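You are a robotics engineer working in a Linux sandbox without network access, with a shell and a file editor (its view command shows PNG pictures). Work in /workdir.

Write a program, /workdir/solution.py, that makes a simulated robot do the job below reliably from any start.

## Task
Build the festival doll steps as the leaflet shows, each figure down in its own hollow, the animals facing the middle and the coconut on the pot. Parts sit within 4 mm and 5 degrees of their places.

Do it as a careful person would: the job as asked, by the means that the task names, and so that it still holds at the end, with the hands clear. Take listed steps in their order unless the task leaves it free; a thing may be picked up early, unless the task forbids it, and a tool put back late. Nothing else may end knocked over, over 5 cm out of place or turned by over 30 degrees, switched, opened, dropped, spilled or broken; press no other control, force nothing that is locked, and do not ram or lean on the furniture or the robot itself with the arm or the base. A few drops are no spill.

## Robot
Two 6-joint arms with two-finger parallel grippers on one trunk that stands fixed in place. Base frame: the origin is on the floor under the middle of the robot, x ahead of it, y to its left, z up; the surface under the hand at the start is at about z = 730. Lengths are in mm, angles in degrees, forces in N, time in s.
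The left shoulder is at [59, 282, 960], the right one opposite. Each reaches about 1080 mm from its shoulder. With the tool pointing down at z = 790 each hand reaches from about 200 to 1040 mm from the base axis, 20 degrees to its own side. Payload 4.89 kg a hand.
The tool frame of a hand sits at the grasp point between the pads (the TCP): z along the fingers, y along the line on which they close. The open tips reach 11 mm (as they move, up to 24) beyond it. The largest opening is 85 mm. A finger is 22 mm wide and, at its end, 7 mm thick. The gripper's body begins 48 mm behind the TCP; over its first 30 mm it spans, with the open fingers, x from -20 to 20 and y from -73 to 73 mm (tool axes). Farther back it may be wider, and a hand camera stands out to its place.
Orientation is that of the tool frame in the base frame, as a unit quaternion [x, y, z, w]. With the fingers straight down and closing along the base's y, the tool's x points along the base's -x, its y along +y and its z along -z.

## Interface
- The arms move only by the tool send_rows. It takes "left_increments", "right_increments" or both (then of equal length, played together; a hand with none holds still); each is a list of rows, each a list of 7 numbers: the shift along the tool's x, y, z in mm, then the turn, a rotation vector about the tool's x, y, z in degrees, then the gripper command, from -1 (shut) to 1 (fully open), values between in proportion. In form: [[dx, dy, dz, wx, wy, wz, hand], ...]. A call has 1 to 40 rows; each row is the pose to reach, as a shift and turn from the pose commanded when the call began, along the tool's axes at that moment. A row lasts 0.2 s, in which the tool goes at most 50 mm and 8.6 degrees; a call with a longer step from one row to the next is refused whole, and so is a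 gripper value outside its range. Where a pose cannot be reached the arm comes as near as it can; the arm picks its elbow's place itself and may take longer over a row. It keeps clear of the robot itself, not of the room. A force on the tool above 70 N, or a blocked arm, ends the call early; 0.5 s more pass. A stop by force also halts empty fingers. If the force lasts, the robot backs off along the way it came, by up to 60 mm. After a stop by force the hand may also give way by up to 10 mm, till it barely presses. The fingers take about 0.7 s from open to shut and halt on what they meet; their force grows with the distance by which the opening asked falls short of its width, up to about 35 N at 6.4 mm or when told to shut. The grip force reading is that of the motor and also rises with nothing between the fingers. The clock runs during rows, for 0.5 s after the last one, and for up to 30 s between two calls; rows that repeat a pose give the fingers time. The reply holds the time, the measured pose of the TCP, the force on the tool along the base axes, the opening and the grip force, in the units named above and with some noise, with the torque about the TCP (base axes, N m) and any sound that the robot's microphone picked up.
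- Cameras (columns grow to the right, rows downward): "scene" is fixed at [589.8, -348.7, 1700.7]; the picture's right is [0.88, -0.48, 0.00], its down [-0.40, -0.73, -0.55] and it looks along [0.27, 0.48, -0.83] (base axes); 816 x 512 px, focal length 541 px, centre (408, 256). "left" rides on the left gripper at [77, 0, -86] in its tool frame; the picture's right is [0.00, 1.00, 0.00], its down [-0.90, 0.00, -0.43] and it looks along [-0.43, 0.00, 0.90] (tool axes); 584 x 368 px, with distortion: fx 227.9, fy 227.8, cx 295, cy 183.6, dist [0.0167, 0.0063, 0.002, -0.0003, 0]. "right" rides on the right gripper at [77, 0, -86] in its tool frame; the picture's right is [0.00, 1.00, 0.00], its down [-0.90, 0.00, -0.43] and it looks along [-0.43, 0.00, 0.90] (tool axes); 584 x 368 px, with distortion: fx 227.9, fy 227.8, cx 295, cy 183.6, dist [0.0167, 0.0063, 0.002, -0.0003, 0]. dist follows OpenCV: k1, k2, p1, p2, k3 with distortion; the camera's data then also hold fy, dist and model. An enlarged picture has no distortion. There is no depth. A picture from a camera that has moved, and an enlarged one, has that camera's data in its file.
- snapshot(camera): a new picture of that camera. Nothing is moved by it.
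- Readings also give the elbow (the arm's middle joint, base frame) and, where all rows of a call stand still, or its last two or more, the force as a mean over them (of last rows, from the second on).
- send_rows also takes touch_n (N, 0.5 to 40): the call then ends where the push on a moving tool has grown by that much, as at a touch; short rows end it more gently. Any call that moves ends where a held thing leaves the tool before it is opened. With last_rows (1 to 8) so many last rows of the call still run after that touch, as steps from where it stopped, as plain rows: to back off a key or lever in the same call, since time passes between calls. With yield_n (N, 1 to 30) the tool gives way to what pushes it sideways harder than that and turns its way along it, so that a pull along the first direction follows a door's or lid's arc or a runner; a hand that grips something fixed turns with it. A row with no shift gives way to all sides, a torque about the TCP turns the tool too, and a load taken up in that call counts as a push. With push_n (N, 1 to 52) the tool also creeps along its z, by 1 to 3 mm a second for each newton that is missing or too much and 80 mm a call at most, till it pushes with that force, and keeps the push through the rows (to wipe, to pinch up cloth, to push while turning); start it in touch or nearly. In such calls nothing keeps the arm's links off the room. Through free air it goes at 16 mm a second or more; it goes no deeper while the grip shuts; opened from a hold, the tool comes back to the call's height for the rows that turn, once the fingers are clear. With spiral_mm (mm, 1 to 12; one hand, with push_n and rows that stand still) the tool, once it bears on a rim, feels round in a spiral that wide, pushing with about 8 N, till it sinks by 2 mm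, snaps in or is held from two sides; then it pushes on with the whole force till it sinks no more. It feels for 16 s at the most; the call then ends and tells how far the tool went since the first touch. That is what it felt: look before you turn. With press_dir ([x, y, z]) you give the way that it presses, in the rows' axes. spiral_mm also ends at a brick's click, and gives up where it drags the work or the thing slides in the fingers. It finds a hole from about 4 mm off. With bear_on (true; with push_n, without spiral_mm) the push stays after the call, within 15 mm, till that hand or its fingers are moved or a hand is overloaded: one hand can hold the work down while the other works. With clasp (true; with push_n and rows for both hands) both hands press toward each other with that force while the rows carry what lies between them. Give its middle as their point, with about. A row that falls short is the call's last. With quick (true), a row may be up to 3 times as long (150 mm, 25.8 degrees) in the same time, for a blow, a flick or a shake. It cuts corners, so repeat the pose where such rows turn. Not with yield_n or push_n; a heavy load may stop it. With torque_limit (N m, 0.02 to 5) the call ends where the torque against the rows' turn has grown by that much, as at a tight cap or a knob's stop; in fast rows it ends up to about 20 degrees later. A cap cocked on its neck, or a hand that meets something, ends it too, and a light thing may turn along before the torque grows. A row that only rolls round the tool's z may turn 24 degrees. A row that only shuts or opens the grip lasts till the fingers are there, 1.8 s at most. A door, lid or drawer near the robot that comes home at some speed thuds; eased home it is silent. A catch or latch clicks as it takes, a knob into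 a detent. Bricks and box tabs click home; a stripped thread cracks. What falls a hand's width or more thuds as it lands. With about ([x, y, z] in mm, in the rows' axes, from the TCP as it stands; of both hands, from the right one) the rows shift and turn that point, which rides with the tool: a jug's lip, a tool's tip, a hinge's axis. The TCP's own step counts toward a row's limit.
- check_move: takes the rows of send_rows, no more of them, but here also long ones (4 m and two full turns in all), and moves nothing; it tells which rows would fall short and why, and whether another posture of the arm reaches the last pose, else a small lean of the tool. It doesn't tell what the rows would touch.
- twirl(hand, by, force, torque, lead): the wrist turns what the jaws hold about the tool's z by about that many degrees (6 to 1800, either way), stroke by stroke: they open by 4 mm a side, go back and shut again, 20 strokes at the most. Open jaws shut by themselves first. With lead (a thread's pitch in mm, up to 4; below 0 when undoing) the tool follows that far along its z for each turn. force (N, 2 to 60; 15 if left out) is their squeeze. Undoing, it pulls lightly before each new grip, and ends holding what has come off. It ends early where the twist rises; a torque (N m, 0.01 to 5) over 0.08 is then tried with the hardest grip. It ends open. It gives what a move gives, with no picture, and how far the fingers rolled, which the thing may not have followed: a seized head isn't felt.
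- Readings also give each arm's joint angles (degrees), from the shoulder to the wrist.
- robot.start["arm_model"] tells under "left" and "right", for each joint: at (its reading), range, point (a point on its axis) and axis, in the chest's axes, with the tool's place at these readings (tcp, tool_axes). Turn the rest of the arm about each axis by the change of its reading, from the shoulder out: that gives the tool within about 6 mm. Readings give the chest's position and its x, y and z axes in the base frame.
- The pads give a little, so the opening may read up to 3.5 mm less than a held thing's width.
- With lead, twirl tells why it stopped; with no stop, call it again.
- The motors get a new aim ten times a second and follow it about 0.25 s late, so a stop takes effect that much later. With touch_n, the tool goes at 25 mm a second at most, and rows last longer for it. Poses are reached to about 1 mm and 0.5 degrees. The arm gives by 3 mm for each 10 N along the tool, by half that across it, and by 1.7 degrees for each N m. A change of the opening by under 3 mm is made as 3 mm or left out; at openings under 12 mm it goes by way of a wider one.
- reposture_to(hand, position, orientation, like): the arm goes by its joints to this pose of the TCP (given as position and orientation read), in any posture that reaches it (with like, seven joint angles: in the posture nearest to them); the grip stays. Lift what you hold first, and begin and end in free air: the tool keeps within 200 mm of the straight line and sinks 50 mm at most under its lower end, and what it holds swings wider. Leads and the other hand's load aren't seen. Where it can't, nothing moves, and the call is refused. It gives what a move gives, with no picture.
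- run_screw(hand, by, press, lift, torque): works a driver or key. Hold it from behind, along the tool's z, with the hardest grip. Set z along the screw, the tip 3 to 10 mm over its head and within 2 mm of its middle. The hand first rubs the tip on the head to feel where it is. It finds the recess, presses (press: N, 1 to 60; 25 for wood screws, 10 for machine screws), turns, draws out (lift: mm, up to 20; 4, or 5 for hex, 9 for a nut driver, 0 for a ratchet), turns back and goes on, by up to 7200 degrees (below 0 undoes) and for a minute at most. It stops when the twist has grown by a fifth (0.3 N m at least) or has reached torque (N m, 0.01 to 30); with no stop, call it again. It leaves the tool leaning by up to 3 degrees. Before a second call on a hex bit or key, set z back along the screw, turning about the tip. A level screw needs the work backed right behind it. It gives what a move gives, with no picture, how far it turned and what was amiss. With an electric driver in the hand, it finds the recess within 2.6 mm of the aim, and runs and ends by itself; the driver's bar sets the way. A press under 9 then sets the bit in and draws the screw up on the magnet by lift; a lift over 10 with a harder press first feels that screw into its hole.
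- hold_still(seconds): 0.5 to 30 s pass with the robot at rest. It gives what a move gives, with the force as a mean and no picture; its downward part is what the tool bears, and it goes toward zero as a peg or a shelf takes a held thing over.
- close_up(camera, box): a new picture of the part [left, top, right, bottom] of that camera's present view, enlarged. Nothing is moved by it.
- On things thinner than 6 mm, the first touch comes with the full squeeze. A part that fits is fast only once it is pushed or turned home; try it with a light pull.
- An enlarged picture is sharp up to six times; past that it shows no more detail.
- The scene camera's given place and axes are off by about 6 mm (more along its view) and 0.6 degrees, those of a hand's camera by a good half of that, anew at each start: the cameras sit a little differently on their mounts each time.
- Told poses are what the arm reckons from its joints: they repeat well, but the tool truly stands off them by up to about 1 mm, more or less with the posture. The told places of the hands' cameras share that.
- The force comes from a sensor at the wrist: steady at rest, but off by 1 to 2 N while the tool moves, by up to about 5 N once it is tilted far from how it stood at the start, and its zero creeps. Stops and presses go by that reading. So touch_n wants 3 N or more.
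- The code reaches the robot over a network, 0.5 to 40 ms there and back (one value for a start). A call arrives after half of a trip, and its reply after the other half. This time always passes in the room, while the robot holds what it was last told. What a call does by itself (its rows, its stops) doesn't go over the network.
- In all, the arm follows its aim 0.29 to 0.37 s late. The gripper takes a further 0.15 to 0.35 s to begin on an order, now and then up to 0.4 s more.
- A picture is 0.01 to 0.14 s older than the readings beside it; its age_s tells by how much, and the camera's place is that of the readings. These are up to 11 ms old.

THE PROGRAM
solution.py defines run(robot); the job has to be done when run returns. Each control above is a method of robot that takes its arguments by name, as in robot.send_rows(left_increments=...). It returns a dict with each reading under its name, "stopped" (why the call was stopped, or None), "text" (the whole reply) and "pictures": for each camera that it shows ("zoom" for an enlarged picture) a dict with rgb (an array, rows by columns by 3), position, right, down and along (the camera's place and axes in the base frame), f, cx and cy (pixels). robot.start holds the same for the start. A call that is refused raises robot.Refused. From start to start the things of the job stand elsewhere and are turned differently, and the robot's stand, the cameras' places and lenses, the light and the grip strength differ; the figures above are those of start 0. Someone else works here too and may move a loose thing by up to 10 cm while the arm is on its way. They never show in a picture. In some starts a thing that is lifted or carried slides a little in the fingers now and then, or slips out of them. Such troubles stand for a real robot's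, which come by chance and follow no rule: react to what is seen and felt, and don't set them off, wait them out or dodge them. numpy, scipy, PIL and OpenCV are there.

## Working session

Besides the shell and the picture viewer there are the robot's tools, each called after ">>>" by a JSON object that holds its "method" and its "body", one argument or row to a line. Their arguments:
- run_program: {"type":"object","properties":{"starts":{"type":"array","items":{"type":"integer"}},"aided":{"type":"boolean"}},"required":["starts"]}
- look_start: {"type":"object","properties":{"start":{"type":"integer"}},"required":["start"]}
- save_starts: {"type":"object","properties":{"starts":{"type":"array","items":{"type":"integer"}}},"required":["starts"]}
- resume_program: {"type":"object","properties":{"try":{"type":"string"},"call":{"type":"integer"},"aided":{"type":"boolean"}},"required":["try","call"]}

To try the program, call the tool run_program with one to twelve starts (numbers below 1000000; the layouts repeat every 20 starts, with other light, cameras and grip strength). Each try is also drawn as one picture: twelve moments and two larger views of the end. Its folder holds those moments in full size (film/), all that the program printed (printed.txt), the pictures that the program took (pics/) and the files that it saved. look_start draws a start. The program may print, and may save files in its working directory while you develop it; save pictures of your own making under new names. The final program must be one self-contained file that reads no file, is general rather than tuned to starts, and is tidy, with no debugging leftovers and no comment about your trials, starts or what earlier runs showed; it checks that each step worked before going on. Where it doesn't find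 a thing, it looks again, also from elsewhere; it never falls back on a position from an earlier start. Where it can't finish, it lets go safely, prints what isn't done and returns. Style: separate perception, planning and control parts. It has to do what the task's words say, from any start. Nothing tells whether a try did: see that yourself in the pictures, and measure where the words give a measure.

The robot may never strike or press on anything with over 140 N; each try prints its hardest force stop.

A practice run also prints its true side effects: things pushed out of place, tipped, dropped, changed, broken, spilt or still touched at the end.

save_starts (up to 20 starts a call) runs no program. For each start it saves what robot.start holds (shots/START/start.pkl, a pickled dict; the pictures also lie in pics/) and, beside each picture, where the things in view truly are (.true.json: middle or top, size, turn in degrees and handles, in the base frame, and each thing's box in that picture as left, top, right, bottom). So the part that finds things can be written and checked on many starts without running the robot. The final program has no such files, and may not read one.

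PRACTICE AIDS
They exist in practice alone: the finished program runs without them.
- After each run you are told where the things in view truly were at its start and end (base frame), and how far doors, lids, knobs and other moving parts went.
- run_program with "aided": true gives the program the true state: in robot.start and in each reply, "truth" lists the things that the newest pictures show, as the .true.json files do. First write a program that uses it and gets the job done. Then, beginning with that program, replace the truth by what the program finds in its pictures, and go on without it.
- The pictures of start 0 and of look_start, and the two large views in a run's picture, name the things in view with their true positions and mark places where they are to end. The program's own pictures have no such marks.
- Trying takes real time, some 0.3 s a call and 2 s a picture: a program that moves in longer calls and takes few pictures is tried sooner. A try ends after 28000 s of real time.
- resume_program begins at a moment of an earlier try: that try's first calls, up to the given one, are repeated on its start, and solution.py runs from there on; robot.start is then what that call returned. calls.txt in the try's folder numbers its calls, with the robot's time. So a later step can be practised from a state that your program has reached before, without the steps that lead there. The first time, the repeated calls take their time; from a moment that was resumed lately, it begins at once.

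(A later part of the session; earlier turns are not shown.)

```bash
cd /workdir; cat src/f_planning.py
```

```text
# =============================================================================
# Planning
# =============================================================================

RELEASE_GAP = 5.0
LIFT = 22.0
TRAVEL_ROOM = 18.0
ROOMY, NARROW = 0.08, 0.035
SWEEP = np.array([1.3, 1.3, 0.9, 0.45, 0.35, 0.2])  # cm that the hand sweeps for a degree of each joint
FOLDED = np.array([-20, -5, 112, 105, 90, 0])
DETOUR, ROUGH = 25.0, 40.0
HAND_OVERS = np.array([shift(*point) @ turn(Z, yaw) @ turn(X, tilt) @ turn(Y, pitch)
                       for point in ((760, -60, 900), (720, 0, 950), (760, 0, 1010), (700, 100, 1040))
                       for yaw in range(0, 360, 30) for tilt in range(0, 360, 45) for pitch in (0, 45, -45, 90, -90)])


@dataclass(eq=False)
class Grasp:
    """The tool's pose in the frame of a thing, the width there, how far back the fingers are clear of it,
    how much wider they may open, a mark that like grasps share, and how often the thing held so would not go into its place."""
    pose: np.ndarray
    width: float
    back: float
    cost: float
    play: float
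    style: tuple = ()
    setbacks: int = 0


@functools.cache
def grasps_of(kind):
    found = []
    for pinch in kind.pinches:
        fingers = gripper_points(round(pinch.width + 3))
        for tilt, roll, depth, yaw in itertools.product(pinch.tilts, (0, 180), pinch.depths, pinch.turns):
            pose = shift(*pinch.point) @ pinch.lie @ aimed(yaw, tilt, roll) @ shift(0, 0, depth - fingertip(pinch.width))
            if tilt == 0 and roll or not pinch.in_recess and kind.shape.gap(carry(pose, fingers)).min() < 0:
                continue
            local = carry(inverse(pose), kind.shape.edge_points)
            back = np.clip(fingertip(pinch.width) - local[np.abs(local[:, 0]) < 16, 2].min() + 14, 36, 70)
            cost = pinch.cost + (tilt / pinch.tilting) ** 2 + roll / 360 + pinch.depths.index(depth)
            found.append(Grasp(pose, pinch.width, back, cost, pinch.play, (kind, pinch.point, tilt, depth)))
    return found


def rough_grasps(thing):
    """Grasps from above on a thing that lies awkwardly: wherever two spots of it face each other between the pads."""
    shape, rng, found = thing.kind.shape, np.random.default_rng(0), []
    points = np.vstack([shape.face_points, shape.edge_points])
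    for point in carry(thing.pose, rng.choice(shape.face_points, 4000)):
        tips = inverse(thing.pose) @ shift(*point + rng.normal(0, 3, 3)) @ turn(Z, rng.uniform(0, 360)) @ turn(X, rng.normal(0, 12)) \
            @ aimed(0, rng.normal(0, 25), 0)
        local = carry(inverse(tips), points)
        local = local[(np.abs(local[:, 0]) < 11) & (local[:, 2] < 0)]
        if len(local) and 12 < (width := np.ptp(local[:, 1])) < 72 and local[:, 2].min() > -45:
            low, high = local[:, 1].min(), local[:, 1].max()
            spots = np.array([local[np.abs(local[:, 1] - side) < 0.8].mean(0) for side in (low, high)])
            skew = np.linalg.norm(np.ptp(spots, axis=0)[::2]) / width
            lever = np.linalg.norm((carry(inverse(tips), shape.balance) - spots.mean(0))[:2]) / shape.radius
            if skew < 0.3 and (np.abs(spots[:, 0]) < 8.5).all() and (np.abs(spots[:, 2] + 17) < 14.5).all():
                found.append(Grasp(tips @ shift(0, (low + high) / 2, -fingertip(width)), width, 50, ROUGH + 20 * skew + 10 * lever, 16))
    return [grasp for grasp in found if shape.gap(carry(grasp.pose, gripper_points(round(grasp.width + 3)))).min() > 0]


def strokes(thing, way):
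    """Where the shut fingers may set in to slide a thing along a way: behind it, or else pressed on its top."""
    shape, found = thing.kind.shape, []
    points, balance = carry(thing.pose, shape.face_points), carry(thing.pose, shape.balance)
    tops = points[shape.face_normals @ thing.pose[2, :3] > 0.6]
    top = tops[np.argmin(np.linalg.norm(tops - balance, axis=1) - tops[:, 2])]
    for azimuth, tilt in itertools.product(range(0, 360, 30), (0, 15, 30, 45, 60, 75)):
        shaft, corner = -60 * aimed(azimuth, tilt, 0)[:3, 2], 11 * np.sin(np.radians(tilt)) * Z
        starts = [(top + corner - 5 * Z, 20)]
        for share in (0.3, 0.6):
            tips = np.r_[balance[:2], points[:, 2].min() + share * np.ptp(points[:, 2])] + corner
            tips = tips - np.arange(0, shape.radius + 80, 2)[:, None] * way
            touching = off_line(points[::5, None], tips, tips + shaft).min(0) < 13
            starts.append((tips[np.flatnonzero(touching).max(initial=0)], 10 * share))
        found += [Grasp(inverse(thing.pose) @ shift(*tip) @ aimed(azimuth, tilt, roll) @ shift(0, 0, -fingertip(0)), 0, 40, cost + tilt / 20, 0)
                  for tip, cost in starts for roll in range(0, 360, 90)]
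    return found


def aimed(azimuth, tilt, roll):
    """The tool pointing down, tilted toward the azimuth and rolled."""
    return turn(Z, azimuth) @ turn(Y, -tilt) @ TOOL_DOWN @ turn(Z, roll)


def looking_at(target, distance, azimuth, tilt, roll):
    """The tool's pose at which its camera has the target just clear of the fingers."""
    return shift(*target) @ aimed(azimuth, tilt, roll) @ shift(*-carry(CAMERA_ON_TOOL, distance * unit((0, -0.1, 1))))


def hover_shift(kind, base_pose):
    """From a thing's seat to where it waits for a look."""
    return (kind.entry + 12) * Z + (11 * base_pose[:3, 1] if kind is SIDE else -9 * base_pose[:3, 0])


class Room:
    """Obstacles, and how near an arm comes to them."""

    def __init__(self, parts):
        self.parts = parts
        corners = [carry(pose, solids.corners) for solids, pose in parts]
        self.bounds = [(c.min(0), c.max(0)) for c in corners]

    def gaps(self, points, limit):
        gaps = np.full(len(points), limit, np.float32)
        low, high = points.min(0) - limit, points.max(0) + limit
        x, y, z = np.ascontiguousarray(points.T)
        for (solids, pose), (a, b) in zip(self.parts, self.bounds):
            if (a < high).all() and (b > low).all():
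                near = np.flatnonzero((z < b[2] + limit) & (y > a[1] - limit) & (y < b[1] + limit) & (x > a[0] - limit) & (x < b[0] + limit))
                for some in np.split(near, np.arange(20000, len(near), 20000)) if len(near) else ():
                    gaps[some] = np.minimum(gaps[some], solids.gap(carry(inverse(pose), points[some])))
        return gaps

    def clearance(self, arm, joints, points, limit):
        """For each row of joint angles, the least gap to the links and to the given points of the tool frame."""
        tools = arm.tool(joints).astype(np.float32)
        swept = np.asarray(points, np.float32) @ tools[:, :3, :3].transpose(0, 2, 1) + tools[:, None, :3, 3]
        centres, radii = arm.balls(joints)
        links = self.gaps(centres.reshape(-1, 3), limit + radii.max()).reshape(len(tools), -1) - radii
        return np.minimum(self.gaps(swept.reshape(-1, 3), limit).reshape(len(tools), -1).min(1), links.min(1))

    def blocks_sight(self, eyes, target):
        blocked = np.zeros(len(eyes), bool)
        for solids, pose in self.parts:
            blocked |= solids.hides(carry(inverse(pose), eyes), carry(inverse(pose), target))
        return blocked


def cheaper(*options):
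    return min(options, key=lambda option: option[0])


def join_ways(outs, backs, is_free):
    """Grows ways from both ends, mostly toward a folded arm, till two of them can be joined."""
    rng = np.random.default_rng(0)
    for order in (1, -1) * 500:
        ways, others = (outs, backs)[::order]
        way = ways[rng.integers(len(ways))]
        via = way[-1] + (FOLDED - way[-1]) * np.maximum(rng.uniform(-1, 1, 6), 0) * rng.integers(2) + rng.normal(0, 3, 6)
        if (via > Arm.LOWEST).all() and (via < Arm.HIGHEST).all() and is_free(way[-1], via):
            ways.append(way + [via])
            other = min(others, key=lambda other: np.abs(other[-1] - via) @ SWEEP)
            if is_free(via, other[-1]):
                return (ways[-1] + other[::-1])[::order]
    return None


def body_of(hand, joints=None):
    """An arm with its hand, as obstacles."""
    joints = hand.joints if joints is None else joints
    return [(hand.arm.solids(joints), np.eye(4)), (gripper(round(max(hand.width, hand.opening))), hand.arm.tool(joints)[0])]


def load_points(kind, grasp):
    return carry(inverse(grasp.pose), np.vstack([kind.shape.edge_points[::4], kind.shape.face_points[::6]]))


class Planner:
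    """Chooses hands, grasps, places to look from and ways through the room."""

    def __init__(self, hands, world):
        self.hands, self.world = hands, world
        self.failures, self.shoved = collections.Counter(), []

    def other(self, hand):
        return next(other for other in self.hands.values() if other is not hand)

    def swept_points(self, hand):
        widths = {round(hand.width)} | (set() if hand.load else {round(hand.opening)})
        points = [gripper_points(width)[::2] for width in widths]
        return np.vstack(points + ([load_points(hand.load.kind, hand.grasp)] if hand.load else []))

    def route(self, hand, target, widening):
        """Joint angles of the corners of a free way to a pose, or None.
        The gap asked for grows by `widening` for each mm away from the ends."""
        arm, points = hand.arm, self.swept_points(hand)
        room = Room(self.world.obstacles([hand.load]) + body_of(self.other(hand)))
        (start, goal), reachable = arm.solve([hand.pose, target])
        room_at = room.clearance(arm, [start, goal], points, TRAVEL_ROOM)
        if not reachable[1] or room_at[1] < -1:
            return None

        def is_free(a, b):
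            joints = np.linspace(a, b, int(np.abs(b - a) @ SWEEP) + 2)
            tools = arm.tool(joints)
            needed = np.full(len(joints), TRAVEL_ROOM - 0.5)
            for end, gap in zip((hand.pose, target), room_at):
                needed = np.minimum(needed, min(gap - 0.1 / widening, 6) + widening * np.linalg.norm(tools[:, :3, 3] - end[:3, 3], axis=1))
            return all((room.clearance(arm, joints[k::4], points, TRAVEL_ROOM) >= needed[k::4]).all() for k in range(min(4, len(joints))))

        def exits(joints, pose):
            raised = joints + np.outer((3, 6, 10, 15), (0, -1, 0, -1, 0, 0))
            straight, fine = arm.solve([way for d in (40, 90) for way in (shift(0, 0, d) @ pose, pose @ shift(0, 0, -d))])
            ways = [[joints, via] for via in [*raised, *straight[fine]] if is_free(joints, via)]
            higher = [way + [via] for way in ways for via in way[-1] + np.outer((8, 16), (0, -1, 0.4, -0.6, 0, 0)) if is_free(way[-1], via)]
            return [[joints]] + ways + higher

        def effort(way):
            return np.max(np.abs(np.diff(way, axis=0)) * (3, 3, 2, 1, 1, 1), axis=1).sum() + 10 * len(way)

        if is_free(start, goal):
            return [start, goal]
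        outs, backs = exits(start, hand.pose), exits(goal, target)
        for out, back in sorted(itertools.product(outs, backs), key=lambda pair: effort(pair[0] + pair[1][::-1])):
            if is_free(out[-1], back[-1]):
                return out + back[::-1]
        return join_ways(outs, backs, is_free) if widening < ROOMY else None

    def any_route(self, hand, target):
        return self.route(hand, target, ROOMY) or self.route(hand, target, NARROW)

    def viewpoint(self, hand, target, wishes):
        """The first of the wished (distance, azimuth, tilt, roll) from which the hand can look at the target."""
        room = Room(self.world.obstacles([hand.load]) + (body_of(self.other(hand)) if self.other(hand).load else []))
        for wish in wishes:
            pose = looking_at(target, *wish)
            joints, reachable = hand.arm.solve(pose)
            if reachable[0] and joints[0, 2] > 18 and room.clearance(hand.arm, joints, gripper_points(85), 20)[0] > 15:
                return pose
        return None

    def is_clear(self, hand, pose, thing, width):
        """Whether the hand can take this pose at this opening and meet nothing but the thing."""
        joints, reachable = hand.arm.solve(pose)
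        return reachable[0] and Room(self.world.obstacles([thing])).clearance(hand.arm, joints, gripper_points(round(width)), 2)[0] > -1

    def station_costs(self, arm, kind, poses, grasps, rise, room):
        """The cost of taking or leaving a thing at each of the poses (rows) by each of the grasps (columns)."""
        tools = (np.array(poses)[:, None] @ np.array([grasp.pose for grasp in grasps])).reshape(-1, 4, 4)
        widths, backs = np.tile([(round(grasp.width + RELEASE_GAP), grasp.back) for grasp in grasps], (len(poses), 1)).T
        _, first, copies = np.unique(np.c_[(tools.reshape(-1, 16) * 20 + 0.013).round(), widths], axis=0, return_index=True, return_inverse=True)
        tools, widths, backs = tools[first], widths[first], backs[first]
        stops = np.tile(tools, (4, 1, 1, 1))
        stops[1, :, :3, 3] += rise
        stops[2:, :, :3, 3] -= np.multiply.outer((0.4, 1.0), backs[:, None] * tools[:, :3, 2])
        joints, reachable = arm.solve(stops)
        strain = arm.strain(joints).reshape(4, -1).max(0)
        joints = joints.reshape(4, -1, 6)
        alive = reachable.reshape(4, -1).all(0) & (np.ptp(joints, axis=0).max(1) < 40)
        gaps = np.full(len(tools), 8.0)
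        for (stop, stride), width in itertools.product([(joints[0], 12)] + [(stop, 1) for stop in joints], np.unique(widths)):
            some = np.flatnonzero(alive & (widths == width))
            if len(some):
                gaps[some] = np.minimum(gaps[some], room.clearance(arm, stop[some], gripper_points(int(width))[::stride], 8))
                alive &= gaps > 1.2
        costs = np.where(alive, strain + ((8 - gaps) / 2.5) ** 2, np.inf)
        if np.ptp(np.array(poses)[:, :3, 3], axis=0).max() < 1:
            eyes = (stops[1] @ CAMERA_ON_TOOL)[alive, :3, 3]
            costs[alive] += 4 * room.blocks_sight(eyes, carry(poses[0], kind.shape.middle) + rise)
        return costs[copies.ravel()].reshape(len(poses), -1)

    def seat_costs(self, hand, place, grasps, without):
        rise = hover_shift(place.kind, self.world.base.pose)
        return self.station_costs(hand.arm, place.kind, self.world.seats(place), grasps, rise, Room(self.world.obstacles(without)))

    def own_costs(self, hand, thing, grasps):
        return np.array([grasp.cost + 10 * self.failures[hand, thing, grasp] + 3 * self.failures[grasp.style] for grasp in grasps])

    def take_costs(self, hand, thing, grasps):
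        room = Room(self.world.obstacles([thing]))
        return self.station_costs(hand.arm, thing.kind, [thing.pose], grasps, LIFT * Z, room)[0] + self.own_costs(hand, thing, grasps)

    def turning_costs(self, place, thing):
        """For each seat, a cost of turning the thing round to it."""
        return np.array([apart(seat, thing.pose)[1] / (200 if thing.kind.is_figure else 40) for seat in self.world.seats(place)])

    def picks(self, things, limit):
        """The ways to take one of the things, as (cost, hand, thing, grasp), the cheapest first."""
        options = []
        for thing in things:
            grasps = [grasp for grasp in grasps_of(thing.kind) if grasp.cost < limit] + (rough_grasps(thing) if limit == np.inf else [])
            options += [(cost, hand, thing, grasp) for hand in self.hands.values()
                        for grasp, cost in zip(grasps, self.take_costs(hand, thing, grasps)) if np.isfinite(cost)]
        return sorted(options, key=lambda option: option[0])

    def shortlist(self, things):
        """The best few ways to take one of the things and a sample of the rest, first without rough grasps and then with them."""
        for limit in (ROUGH, np.inf):
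            options = [option for option in self.picks(things, limit) if limit == ROUGH or option[3].cost >= ROUGH]
            yield from options[:3] + options[3::len(options) // 12 + 1]

    def choose_pick(self, place, things):
        """The hand, thing and grasp that lead to the place best: straight, by a hand-over or by setting it down."""
        best = np.inf, None
        for limit, enough in ((5, 10), (ROUGH, DETOUR)):
            options = self.picks(things, limit)
            for (hand, thing), group in itertools.groupby(sorted(options, key=lambda o: (o[1].name, id(o[2]))), lambda o: o[1:3]):
                costs, _, _, grasps = zip(*group)
                costs = (self.seat_costs(hand, place, grasps, [thing]).T + self.turning_costs(place, thing)).min(1) + costs
                best = cheaper(best, (costs.min() + 1.5 * (hand.name == "right"), (hand, thing, grasps[costs.argmin()])))
            if best[0] < enough:
                return best[1]
        onward = functools.cache(lambda thing: self.onward_costs(place, thing))
        for cost, hand, thing, grasp in self.shortlist(things):
            if cost + 10 < best[0]:
                best = cheaper(best, (cost + 10 + self.choose_regrasp(hand, thing, grasp, onward(thing))[0], (hand, thing, grasp)))
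                if best[0] < cost + 10 + DETOUR:
                    break
        return best[1]

    def choose_clearing(self, things, wanted):
        """The hand, thing and grasp by which one of the things can be set aside, away from the wanted ones, or None."""
        for thing in things:
            for _, hand, _, grasp in self.shortlist([thing]):
                if np.isfinite(self.choose_spot(hand, thing, grasp, shunned=wanted)[0]):
                    return hand, thing, grasp
        return None

    def awkwardness(self, thing):
        """Grows as a thing lies far from the arms, behind the stand or close to other things."""
        shoulders = np.array([hand.arm.shoulder for hand in self.hands.values()])
        behind = Room([part.part for part in self.world.stand]).blocks_sight(shoulders, thing.middle)
        reach = np.min(np.linalg.norm((shoulders - thing.middle)[:, :2], axis=1) + 200 * behind)
        others = Room(self.world.parts(self.world.all(BOARD_TRAY, FIGURE_TRAY)))
        return max(reach - 850, 0) / 1.5 - others.gaps(carry(thing.pose, thing.kind.shape.corners), 70).min() / 2

    def shoves(self, thing, way):
        """The ways to slide a thing along a free line, as (cost, hand, stroke, shift)."""
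        room, points = Room(self.world.obstacles()), carry(thing.pose, thing.kind.shape.face_points[::3]) + 2 * Z
        least_gap, options = min(room.gaps(points, 1).min() - 0.5, -3), None
        for before, distance in itertools.pairwise((0, 20, 35, 55, 80, 110, 140)):
            steps = np.linspace(before, distance, 4)[:, None] * way
            if (thing.middle + steps[-1])[0] < min(thing.middle[0], 700) or room.gaps(np.vstack(points + steps[:, None]), 1).min() < least_gap:
                return
            if options is None:
                found = strokes(thing, way)
                options = {hand: [(stroke.cost, stroke) for stroke in found] for hand in self.hands.values()}
            for hand in [hand for hand in options if options[hand]]:
                earlier, found = zip(*options[hand])
                costs = self.station_costs(hand.arm, thing.kind, [shift(*step) @ thing.pose for step in steps[::3]], found, LIFT * Z, room)
                costs = np.maximum(earlier, costs.max(0) + [stroke.cost for stroke in found])
                options[hand] = [option for option in zip(costs, found) if np.isfinite(option[0])]
                if options[hand]:
                    cost, stroke = cheaper(*options[hand])
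                    yield cost + distance / 10, hand, stroke, steps[-1]

    def choose_shove(self, thing):
        """The hand, the stroke and the shift by which a thing is slid to where it is easier to take, or None.
        A way that was tried from this very spot has not moved it."""
        tried = [unit(pull) for middle, pull in self.shoved if np.linalg.norm(middle - thing.middle) < 12]
        options, best = [], (np.inf, None)
        with self.world.without([thing]):
            for way in ((self.world.base.pose @ turn(Z, azimuth))[:3, 0] for azimuth in range(0, 360, 15)):
                tries = sum(way @ other > 0.9 for other in tried)
                for cost, hand, stroke, pull in self.shoves(thing, way) if tries < 2 else ():
                    moved = Thing(thing.kind, shift(*pull) @ thing.pose)
                    gain = self.awkwardness(thing) - self.awkwardness(moved)
                    options.append((cost + 60 * tries - gain, gain, moved, (hand, stroke, pull)))
            for cost, gain, moved, shove in sorted(options, key=lambda option: option[0])[:30]:
                if cost < best[0] and ((free := self.picks([moved], ROUGH)) or gain > -8):
                    best = cheaper(best, (cost + 40 * (not free), shove))
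        return best[1]

    def choose_seat(self, hand, place):
        """The cost of the seat that the hand reaches best with the thing as it holds it, and that seat."""
        costs = self.seat_costs(hand, place, [hand.grasp], [hand.load])[:, 0]
        best = np.argmin(costs + self.turning_costs(place, hand.load))
        return costs[best], self.world.seats(place)[best]

    def onward_costs(self, place, thing):
        """For each hand and grasp, the cost of going on to the place; a figure may do so by yet another grasp."""
        grasps = grasps_of(place.kind)
        detours = np.array([DETOUR + 2 * grasp.cost if thing.kind.is_figure else np.inf for grasp in grasps])
        return {hand: np.minimum(self.seat_costs(hand, place, grasps, [thing]).min(0), detours + 5 * (hand.name == "right"))
                + self.own_costs(hand, thing, grasps) for hand in self.hands.values()}

    def choose_regrasp(self, hand, thing, grasp, onward):
        """The cost of the best change of grasp, the thing's pose for it and, for a hand-over, the other hand's grasp."""
        best = np.inf, None, None
        if thing.kind.is_figure or thing.kind is TREAD:
            best = *self.choose_spot(hand, thing, grasp, onward), None
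        if best[0] > DETOUR or lean(best[1]) > 1:
            best = cheaper(best, self.choose_hand_over(hand, thing, grasp, onward[self.other(hand)]))
        if not thing.kind.is_figure and best[0] == np.inf:
            costs = self.own_costs(self.other(hand), thing, grasps_of(thing.kind))
            best = self.choose_hand_over(hand, thing, grasp, costs + DETOUR, onward[hand])
        return best

    def choose_spot(self, hand, thing, grasp, onward=None, shunned=()):
        """The cost and the pose of the best free spot on a tray for setting the thing down and going on from there."""
        room, kind, grasps = Room(self.world.obstacles([thing])), thing.kind, grasps_of(thing.kind)
        trays = self.world.all(BOARD_TRAY, FIGURE_TRAY)
        crowd = Room(self.world.parts([thing] + trays) + self.world.fixtures[1:])
        rests = [min((rest @ spin for spin in kind.spins), key=lambda pose: (pose @ grasp.pose)[2, 2]) for rest in kind.rests]
        rests = [rest for rest in rests if (rest @ grasp.pose)[2, 2] < -0.15]
        spots = [carry(tray.pose, grid(tray.kind.shape.high * Z, 120 * X, 105 * Y, 30)) for tray in trays]
        ranks = [np.abs(some[:, 1] - 200) / 30 + np.abs(some[:, 0] - 730) / 10 - crowd.gaps(some + 5 * Z, 80)
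                 - 5 * Room([other.part for other in shunned]).gaps(some, 110) for some in spots]
        spots = [some[np.argsort(rank)[:20:4]] for some, rank in zip(spots, ranks)]
        best = np.inf, None
        for rank, (spot, rest) in enumerate(itertools.product(np.stack(spots, axis=1).reshape(-1, 3), rests)):
            poses = [shift(*spot) @ turn(Z, yaw) @ shift(*-carry(rest, kind.shape.middle) * (1, 1, 0)) @ rest for yaw in range(0, 360, 30)]
            poses = [pose for pose in poses if crowd.gaps(carry(pose, kind.shape.face_points[::4]), 20).min() > 12]
            if not poses:
                continue
            costs = self.station_costs(hand.arm, kind, poses, [grasp], LIFT * Z, room)[:, 0] / 2 + 12 * (lean(rest) > 1)
            if onward and np.isfinite(costs).any():
                tools = rest @ np.array([grasp.pose for grasp in grasps])
                usable = (tools[:, 2, 2] < -0.5) & (np.abs(tools[:, 2, 1]) < 0.3)
                costs += np.min([(self.station_costs(taker.arm, kind, poses, [grasps[k] for k in good], LIFT * Z, room) / 2 + after[good]).min(1)
                                 for taker, after in onward.items() for good in [np.argsort(after + 999 * ~usable)[:16]]], axis=0)
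            best = cheaper(best, (costs.min(), poses[costs.argmin()]))
            if best[0] < 8 + 4 * rank / len(rests):
                break
        return best

    def choose_hand_over(self, giver, thing, grasp, onward, returned=None):
        """The cost of the best hand-over, the thing's pose in the air for it, and the other hand's grasp.
        Where the giver's own onward costs are given, the thing has to be handed back."""
        taker, grasps = self.other(giver), grasps_of(thing.kind)
        room = Room(self.world.obstacles([thing]))
        held_by, least_gap = gripper(round(grasp.width + 2 * RELEASE_GAP)), 6 if thing.kind.is_figure else 15
        points = np.vstack([gripper_points(round(grasp.width)), load_points(thing.kind, grasp)])
        poses = HAND_OVERS @ shift(*-thing.kind.shape.middle)
        giving, reachable = giver.arm.solve(poses @ grasp.pose)
        poses, giving = poses[reachable], giving[reachable]
        ease = giver.arm.strain(giving) + poses[:, 2, 3] / 100 - 2 * poses[:, 2, 2] + (poses @ grasp.pose)[:, 2, 2]
        for k in np.argsort(onward)[:400]:
            second = grasps[k]
            fingers = gripper_points(round(second.width + 2 * RELEASE_GAP))
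            if onward[k] == np.inf or not len(poses):
                break
            if held_by.gap(carry(inverse(grasp.pose) @ second.pose, fingers)).min() < least_gap or \
                    returned is not None and self.choose_hand_over(taker, thing, second, returned)[0] == np.inf:
                continue
            taking, reachable = taker.arm.solve(poses @ second.pose)
            before, ready = taker.arm.solve(poses @ second.pose @ shift(0, 0, -second.back))
            costs = np.where(reachable & ready & (np.abs(taking - before).max(1) < 30), ease + taker.arm.strain(taking), np.inf)
            for j in [j for j in np.argsort(costs)[:10] if costs[j] < 20]:
                giving_room, taking_room = (Room(room.parts + body_of(*other)[:1]) for other in ((taker, taking[j]), (giver, giving[j])))
                if giving_room.clearance(giver.arm, giving[j], points, 25)[0] > 20 and \
                        taking_room.clearance(taker.arm, [taking[j], before[j]], fingers, 30).min() > 25:
                    return onward[k], poses[j], second
        return np.inf, None, None

    def opening_for(self, hand, thing, grasp):
        """As wide an opening for taking the thing as its neighbours allow."""
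        room = Room(self.world.obstacles([thing]))
        joints = hand.arm.solve(thing.pose @ grasp.pose)[0]
        gaps = {extra: room.clearance(hand.arm, joints, gripper_points(round(grasp.width + extra)), 8)[0] for extra in (16, 12, 8)}
        extra = max(gaps, key=lambda extra: min(gaps[extra] + 0.01 * extra, extra / 2))
        return min(grasp.width + min(extra, grasp.play), FULL_OPENING)

    def base_shift(self):
        """The pull on the base, often none, that lets the arch be fetched past the sides and put on them."""
        world, grasps = self.world, grasps_of(ARCH)
        base, arch = world.base, world.all(ARCH)[0]
        left, right, behind = (world.seat(place) for place in world.places[:3])
        options = []
        for distance in (0, 15, 25, 35, 44, 70, 95, 120, 145):
            pull = shift(*-distance * base.pose[:3, 0])
            if distance and Room(world.parts(world.stand)).gaps(carry(pull @ base.pose, BASE.shape.edge_points), 10).min() < 4:
                break
            room = Room(world.obstacles([base, arch] + world.all(SIDE)) + [(SIDE.shape, pull @ left), (SIDE.shape, pull @ right)])
            cost = sum(min(99, *(self.station_costs(hand.arm, ARCH, [pose], grasps, rise, room).min() for hand in self.hands.values()))
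                       for pose, rise in ((arch.pose, LIFT * Z), (pull @ behind, hover_shift(ARCH, base.pose))))
            options.append((cost + 2 * (distance > 0) + 15 * (distance > 50) + distance / 30, distance))
        return -min(options)[1] * base.pose[:3, 0]
```

```bash
cd /workdir; sed -n 585,680p runs/026_start85/log.txt | cut -c1-260; cat dev/stress2.py
```

```text
 799.8 c391   look 168 right f403
 799.8 c391   inhand True 0.62 [1.7 -0.2 0.4 2.3 0.1 -1.3]
 799.8 c391   measure [1, 1] None 0.62 held [1.8 -0.1 0.1 2.6 0.3 -0.9] seat [1.2 1.2 -0.2 0.3 -0.2 0.3] off [-9.6 -1.0 18.8 2.3 0.4 -1.1]
 803.6 c392   slide right False {'touch_n': 4} err [-0.6 -0.1 5.4 0.2 -0.0 0.1] F [2.5, -0.4, 0.7] w42.8
 803.6 c392   insert True
 806.8 c394   slide right True {'rest': 1} err [-1.4 0.2 0.5 0.2 -0.0 0.1] F [2.2, -0.1, -0.7] w48.3
 806.8 c395   look 169 right f465
 806.8 c395   seated right elephant True 0.56 seat [-0.1 -0.1 -0.1 -0.1 -0.1 -0.2] off [-0.1 0.0 -0.5 0.3 -0.2 -0.5] true[-0.  -0.7 -1. ]y91.0
 806.8 c395 ==== FILL drum cpu125
 806.8 c395  reach left drum (682 -23 781 t0 a126) w 32 g0.0
 815.9 c397   travel right 3 (481 -440 1030 t0 a27) e116 err0.8
 819.8 c398   travel left 3 (682 -23 824 t0 a77) e72 err0.7
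 819.8 c399   look 170 left f542
 819.8 c399   locate drum True 0.69 [-0.7 -1.8 -1.5 -0.1 -0.2 0.6] (681.6 -24.6 739.2 y71.1 l0.2) true[ 0.4 -0.3 -1.2]y-87.0
 819.8 c400   look 171 left f233
 819.8 c400   gone [] 
 823.3 c401   slide left True {'touch_n': 6} err [0.1 -0.2 -0.1 0.0 -0.2 -0.0] F [0.9, -0.4, 1.4] w49.0
 825.2 c402   close True w31.6/32.0 [1.0, -0.2, 1.5]
 826.5 c403  slide left True  err [-0.1 -0.3 -0.1 0.0 -0.2 -0.0] F [0.6, -1.0, 0.7] w31.6
 826.5 c403  PROVOKE drum [884.  91. 780.]
 833.2 c404  travel left 3 (877 79 787 t64 a61) e34 err0.9
 837.2 c407  slide left True  err [-0.6 0.2 0.2 0.2 0.2 0.1] F [-0.3, -0.3, 3.0] w45.2
 837.2 c407  TROUBLE advance the drum was let go for a test
 837.2 c407  search
 839.8 c408   STOPPED stopped in row 4 (left hand): the force on the tool passed its limit at 451 N (the readings are from after the stop); the commanded pose is now the measured one
 843.3 c409   STOPPED stopped in row 1 (left hand): the force on the tool passed its limit at 226 N (the readings are from after the stop); the commanded pose is now the measured one
 843.3 c409   TEXT heard: thud
 846.9 c410   STOPPED stopped in row 4 (left hand): the force on the tool passed its limit at 101 N (the readings are from after the stop); the commanded pose is now the measured one
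 883.2 c412   travel right 2 (786 -233 1033 t15 a74) e68 err1.0
 883.2 c413   look 172 right f338
 883.2 c414   look 173 right f508
 883.2 c415   look 174 right f383
 883.2 c416   look 175 right f608
 887.6 c417   travel right 2 (664 1 1018 t20 a-27) e75 err1.0
 887.6 c418   look 176 right f368
 887.6 c419   look 177 right f313
 887.6 c420   look 178 right f631
 887.6 c421   look 179 right f458
 887.6 c421   MISSING ['base']
 887.6 c421   locate basket False 0.0 [0.0 0.0 0.0 -0.0 -0.0 0.0] (852.2 41.1 739.0 y33.8 l0.7) 
 887.6 c421   gone [] tre0.0 tre0.0 apr0.25
 887.6 c421   discover basket (972.6 78.0 735.1 y-35.4 l4.5) 0.50 
 887.6 c421   discover drum (929.0 146.3 740.2 y-3.7 l89.5) 0.47 true[ -5.3 -10.3   5.6]y-2.0
 887.6 c421   examine
 901.3 c422    travel right 2 (480 -440 1030 t0 a45) e116 err0.6
 901.3 c422   examine
 901.3 c422  shove drum [927. 123. 740.] right (918 108 776 t45 a60) g22.2 pull [   3. -140.   -0.]
 901.3 c422   TROUBLE shove the right arm has no free way
 901.3 c422  shove drum [927. 123. 740.] right (918 108 776 t45 a60) g22.2 pull [ 10. -17.  -0.]
 901.3 c422   TROUBLE shove the right arm has no free way
 901.3 c422  shove drum [927. 123. 740.] right (918 108 776 t45 a60) g22.2 pull [   3. -140.   -0.]
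 901.3 c422   TROUBLE shove the right arm has no free way
 901.3 c422  shove drum [927. 123. 740.] right (918 108 776 t45 a60) g22.2 pull [ 18. -10.  -0.]
 901.3 c422   TROUBLE shove the right arm has no free way
 901.3 c422  shove drum [927. 123. 740.] right (918 108 776 t45 a60) g22.2 pull [20.  0.  0.]
 901.3 c422   TROUBLE shove the right arm has no free way
 901.3 c422  shove drum [927. 123. 740.] right (911 74 765 t60 a90) g9.0 pull [10. 18.  0.]
 936.1 c423   travel right 2 (910 40 784 t60 a90) e33 err1.4
 939.3 c424   slide right True {'touch_n': 4} err [-0.6 0.4 -0.8 0.2 0.1 0.0] F [0.7, -1.7, -0.9] w0.0
 940.8 c425   slide right True {'touch_n': 15} err [-0.3 0.3 -0.4 0.1 0.1 0.1] F [0.6, -0.6, -1.0] w0.0
 942.2 c426   slide right True {'rest': 1} err [-0.6 0.2 -0.4 0.2 0.1 0.0] F [0.8, -0.9, -0.8] w0.0
 942.2 c426  search
 947.5 c427   travel right 2 (480 -440 1030 t0 a0) e116 err0.4
 980.8 c428   travel right 2 (735 -122 1056 t5 a25) e65 err0.9
 980.8 c429   look 180 right f423
 980.8 c430   look 181 right f355
 980.8 c431   look 182 right f411
 980.8 c432   look 183 right f502
 984.2 c433   travel right 2 (786 -232 1034 t15 a74) e68 err0.4
 984.2 c434   look 184 right f339
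 984.2 c435   look 185 right f508
 984.2 c436   look 186 right f385
 984.2 c437   look 187 right f608
 984.2 c437   MISSING ['base']
 984.2 c437   gone [] tre0.01 apr0.23
 984.2 c437   discover drum (934.7 156.5 749.4 y-0.9 l88.2) 0.42 true[ 0.3  2.5 -4.1]y-1.0
 984.2 c437   examine
 994.8 c438    travel right 2 (480 -440 1030 t0 a-26) e116 err0.4
 994.8 c438  shove drum [934. 133. 750.] left (906 85 774 t60 a60) g9.0 pull [10. 18.  0.]
1026.8 c439   STOPPED stopped in row 8 (left hand): the arm was blocked (forearm on something outside); the commanded pose is now the measured one
1026.8 c439   TROUBLE shove the left arm was held up on its way
1026.8 c439  shove drum [934. 133. 750.] left (906 85 774 t60 a60) g9.0 pull [10. 18.  0.]
1038.0 c440   STOPPED stopped in row 10 (left hand): the force on the tool passed its limit at 101 N (the readings are from after the stop); the commanded pose is now the measured one
1038.0 c440   TROUBLE shove the left arm was held up on its way
1038.0 c440  TROUBLE advance the drum cannot be taken as it seems to lie
1038.0 c440  search
1048.0 c441   travel left 2 (874 154 970 t6 a-16) e43 err4.5
1048.0 c442   look 188 left f470
1048.0 c443   look 189 left f422
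1048.0 c444   look 190 left f619
1048.0 c445   look 191 left f569
1052.2 c446   travel left 3 (871 95 916 t15 a30) e48 err2.6
1052.2 c447   look 192 left f402
1052.2 c448   look 193 left f398
1052.2 c449   look 194 left f467
1052.2 c450   look 195 left f581

# ---------------- DEV STRESS: let figures go over the far end of the gap ----------------
_deliver = Builder.deliver
def _stress_deliver(s, hand, place):
    rng = _S.setdefault('rng', np.random.default_rng(int(abs(hand.robot.start['pictures']['scene']['rgb'].sum())) % 2**31))
    seen = _S.setdefault('rolled', set())
    if place.kind.is_figure and place.name not in seen and not _S.get('plain'):
        seen.add(place.name)
        if rng.random() < 0.4:
            t = hand.load
            for k in range(600):
                at = carry(s.world.base.pose, (rng.uniform(10, 115), rng.uniform(-150, -138), 0)); at[2] = 765 + k / 8
                if at[0] > 950: continue
                R = turn(Z, rng.uniform(0, 360)) @ turn(X, rng.uniform(35, 90)) @ turn(Z, rng.uniform(0, 360))
                pose = shift(*at) @ R @ shift(*-t.kind.shape.middle) @ hand.grasp.pose
                q, ok = hand.arm.solve(pose)
                room = Room(s.world.obstacles([t]))
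                if ok[0] and pose[2, 2] < -0.4 and q[0, 2] > 20 and room.clearance(hand.arm, q, np.vstack([gripper_points(round(hand.width + 16)), load_points(t.kind, hand.grasp)]), 20)[0] > 5:
                    _log('PROVOKE', t.kind.name, at.round()); s.go(hand, pose); hand.load = None
                    hand.set_opening(hand.width + 14); hand.send([hand.aim], 2); hand.slide((hand.aim @ shift(0, 0, -40), 10))
                    raise Lost(t, 'was let go for a test')
    return _deliver(s, hand, place)
Builder.deliver = _stress_deliver
_survey = Builder.survey
def _stress_survey(s):
    _survey(s); _S['plain'] = np.linalg.norm(s.world.base.middle[:2] - (849, 217)) < 3
Builder.survey = _stress_survey
```

```bash
cd /workdir; cat dev/hook.py; sed -n 400,425p runs/026_start85/calls.txt | cut -c1-250
```

```text
def heading(pose):
    return np.degrees(np.arctan2(pose[1, 0], pose[0, 0]))




# ---------------- DEV HOOK ----------------
import time as _t, pickle as _pk, os as _os, traceback as _tb
_os.makedirs('ov', exist_ok=True)
_S = dict(t=0.0, n=0, calls=0, pend=[], truth=[], b=None, depth=0)
_LOG = open('log.txt', 'w')
def _log(*a):
    _LOG.write(f"{_S['t']:6.1f} c{_S['calls']:<4d}" + ' ' * _S['depth'] + ' '.join(str(x) for x in a) + '\n'); _LOG.flush()
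def _p(T): return '(%.1f %.1f %.1f y%.1f l%.1f)' % (*T[:3, 3], heading(T), lean(T))
def _d(a, b): return '[' + ' '.join('%.1f' % v for v in np.r_[b[:3, 3] - a[:3, 3], untwist(b @ inverse(a))[3:]]) + ']'
def _flush():
    for n, v in _S['pend']:
        im = np.clip(v.rgb[..., ::-1] * (230 / np.percentile(v.rgb.max(2), 97)), 0, 255).astype('u1').copy()
        items = _S['b'].world.parts()
        for k, (s, T) in enumerate(items):
            u = v.project(carry(T, s.corners))
            if (u.max(0) < 0).any() or (u.min(0) > v.size).any(): continue
            i, _ = s.seen_edges(carry(inverse(T), v.eye)); P = carry(T, s.edge_points[i])
            P = P[v.shows(P, items[:k] + items[k + 1:])]
            for u in v.project(P): cv2.circle(im, tuple(int(x) for x in (u * 16)), 18, (255, 0, 255), -1, cv2.LINE_AA, 4)
        cv2.putText(im, f'{n} {v.camera} {v.tag}', (3, 14), 0, 0.5, (0, 255, 255), 1, cv2.LINE_AA)
        cv2.imwrite(f'ov/{n:03d}.jpg', im)
    _S['pend'] = []
class _R:
    def __init__(s, r): s.r, s.start, s.Refused = r, r.start, r.Refused
    def __getattr__(s, name):
        def call(**kw):
            if name != 'close_up' and not _S.get('keep'): _flush()
            _S['calls'] += 1
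            try: r = getattr(s.r, name)(**kw)
            except s.Refused as e: _log('REFUSED', name, e); raise
            _S['t'] = r.get('time', _S['t']); _S['truth'] = r.get('truth') or _S['truth']
            if r.get('stopped') and 'as much as was asked' not in r['stopped']: _log('STOPPED', r['stopped'])
            for line in r['text'].split('\n'):
                if any(w in line.lower() for w in ('sound', 'thud', 'click', 'heard')): _log('TEXT', line[:200])
            if 'left_contact_force' in r: _S['last'] = r
            return r
        return call
def _state():
    b = _S['b']; W = b.world
    return dict(things=[(t.kind.name, t.pose.copy()) for t in W.things], places=[W.things.index(p.thing) if p.thing in W.things else None for p in W.places],
                corr=dict(b.eyes.corrections), gains=dict(b.eyes.gains), blocks=[p for _, p in W.fixtures[1:]], calls=_S['calls'],
                hands={n: (h.pose, h.joints, h.width, h.opening, W.things.index(h.load) if h.load else None, h.grasp and (h.grasp.pose, h.grasp.width, h.grasp.back, h.grasp.cost, h.grasp.play)) for n, h in b.hands.items()})
def _wrap(cls, name, before=None, after=None, nest=False):
    f = getattr(cls, name, None)
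    if f is None: return
    def g(*a, **k):
        x = before(*a, **k) if before else None
        _S['depth'] += nest
        try: r = f(*a, **k)
        except Trouble as e:
            if nest and not hasattr(e, 'logged'): e.logged = 1; _log('TROUBLE', name, e)
            raise
        finally: _S['depth'] -= nest
        if after: after(r, x, *a, **k)
        return r
    setattr(cls, name, g)
def _look(v, x, s, camera, *a, **k):
    _S['n'] += 1; v.tag = _S.get('tag', ''); _S['pend'].append((_S['n'], v)); _log('look', _S['n'], camera, 'f%.0f' % v.focal)
    _pk.dump(dict(rgb=v.rgb.astype('u1'), told=v.told, f=v.focal, c=v.centre, camera=camera, state=_state()), open(f"ov/{_S['n']:03d}.pkl", 'wb'))
def _true(t):
    m = t.middle; c = [x for x in _S['truth'] if t.kind.name in x['name'] and np.linalg.norm(np.array(x['centre']) - m) < 25]
    return 'true' + str((np.array(c[0]['centre']) - m).round(1)) + 'y%s' % c[0].get('yaw') if c else ''
def _fill(s, place):
    if _S.get('tag') == place.name: return
    _S['tag'] = place.name; _log('==== FILL', place.name, 'cpu%.0f' % _t.process_time()); _pk.dump(_state(), open(f"ov/state_{_S['calls']:04d}.pkl", 'wb'))
def _tool(T): z = T[:3, 2]; return '(%.0f %.0f %.0f t%.0f a%.0f)' % (*T[:3, 3], np.degrees(np.arccos(min(1, -z[2]))), np.degrees(np.arctan2(z[1], z[0])))
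_wrap(Perception, 'look', after=_look)
_wrap(Perception, 'match', after=lambda r, x, s, kind, *a, **k: _S.update(m0=_S.get('m'), m=r and round(r, 2)))
_wrap(Perception, 'refit', after=lambda r, x, *a, **k: _S.update(m=round(r[0], 2)))
_wrap(Perception, 'locate_held', lambda s, h, v: h.load.pose, lambda r, x, s, h, v: _log('inhand', r, _S.get('m'), _d(x, h.load.pose)))
_wrap(Hand, 'check_grip', lambda h: _log('check_grip w%.1f/%.1f' % (h.width, h.grasp.width)))
_wrap(Perception, 'calibrate', after=lambda r, x, s, c, v: _log('calib', c, r, untwist(s.corrections[c]).round(2), s.gains[c].round(2), _p(s.world.base.pose)))
def _disc(r, x, s, kinds, v, *a, **k):
    for t in s.world.things[x:]: _log('discover', t.kind.name, _p(t.pose), '%.2f' % (s.match(t, v) or 0), _true(t))
    if s.world.missing(kinds): _log('MISSING', [k.name for k in s.world.missing(kinds)])
_wrap(Perception, 'discover', lambda s, *a, **k: len(s.world.things), _disc)
_wrap(Perception, 'locate', lambda s, t, *a, **k: t.pose, lambda r, x, s, t, *a, **k: _log('locate', t.kind.name, r, _S.get('m'), _d(x, t.pose), _p(t.pose), _true(t)))
_wrap(Perception, 'measure', lambda s, h, p, *a, **k: (h.load.pose, s.world.seat(p)), lambda r, x, s, h, p, *a, **k: _log('measure', [int(v) for v in r], _S.get('m0'), _S.get('m'), 'held', _d(x[0], h.load.pose), 'seat', _d(x[1], s.world.seat(p)), 'off', _d(s.world.nearest_seat(p, h.load.pose), h.load.pose)))
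_wrap(Perception, 'locate_placed', lambda s, p, *a, **k: (p.thing, s.world.seat(p)), lambda r, x, s, p, *a, **k: _log('seated', p.name, r, _S.get('m'), 'seat', _d(x[1], s.world.seat(p)), 'off', _d(s.world.nearest_seat(p, x[0].pose), x[0].pose), _true(x[0])))
_wrap(Hand, 'close_on', after=lambda r, x, h, t, g: _log('close', r, 'w%.1f/%.1f' % (h.width, g.width), _S['last'][h.name + '_contact_force']))
_wrap(Hand, 'travel', after=lambda r, x, h, c: _log('travel', h.name, len(c), _tool(h.pose), 'e%.0f' % h.joints[2], 'err%.1f' % apart(h.arm.tool(c[-1])[0], h.pose)[0]))
_wrap(Hand, 'slide', after=lambda r, x, h, *a, **k: _log('slide', h.name, r, k or '', 'err', _d(a[-1][0], h.pose), 'F', _S['last'][h.name + '_contact_force'], 'w%.1f' % h.width))
_wrap(Builder, 'advance', _fill, nest=True)
_wrap(Builder, 'reach_for', lambda s, h, t, g: _log('reach', h.name, t.kind.name, _tool(t.pose @ g.pose), 'w', g.width, 'g%.1f' % g.cost), nest=True)
for _n in ('put', 'hand_over', 'set_down', 'search', 'draw_base_near', 'survey', 'inspect', 'set_aside', 'withdraw', 'examine'):
    _wrap(Builder, _n, (lambda n: lambda *a, **k: _log(n))(_n), nest=True)
_wrap(Builder, 'insert', after=lambda r, x, *a, **k: _log('insert', r))
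_init = Builder.__init__
def _binit(s, r): _init(s, r); _S['b'] = s
Builder.__init__ = _binit
_run = run
def run(robot):
    w0 = _t.time()
    try: _run(_R(robot))
    except Exception: _log(_tb.format_exc()); print(_tb.format_exc()[-600:])
    _flush(); _pk.dump(_state(), open('ov/state_end.pkl', 'wb'))
    print('sim %.0f cpu %.0f wall %.0f calls %d pics %d MB %d' % (_S['t'], _t.process_time(), _t.time() - w0, _S['calls'], _S['n'], __import__('resource').getrusage(0).ru_maxrss // 1000))
def _gone(r, x, s, views, middle, reach):
    L = [(t, s.match(t, views) and colour_support(*t.part, views, s.world.parts([t]))) for t in s.world.all(*PARTS) if np.linalg.norm(t.middle - middle) < reach + t.kind.shape.radius]
    _log('gone', [t.kind.name for t in r], ' '.join('%s%s' % (t.kind.name[:3], m and round(m, 2)) for t, m in L if m is not None and m < 0.55))
_wrap(Perception, 'gone', after=_gone)
_wrap(Builder, 'shove', lambda s, t, h, g, p: _log('shove', t.kind.name, t.middle.round(), h.name, _tool(t.pose @ g.pose), 'g%.1f' % g.cost, 'pull', p.round()), nest=True)
400 820.2 s close_up
401 823.3 s send_rows
402 825.2 s send_rows
403 826.5 s send_rows
404 833.2 s send_rows
405 834.5 s send_rows
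406 835.7 s send_rows
407 837.2 s send_rows
408 839.8 s send_rows
409 843.3 s send_rows
410 846.9 s send_rows
411 880.2 s send_rows
412 883.2 s send_rows
413 883.2 s close_up
414 883.3 s close_up
415 883.3 s close_up
416 883.4 s close_up
417 887.6 s send_rows
418 887.6 s close_up
419 887.7 s close_up
420 887.8 s close_up
421 887.8 s close_up
422 901.3 s send_rows
423 936.1 s send_rows
424 939.3 s send_rows
425 940.8 s send_rows
```

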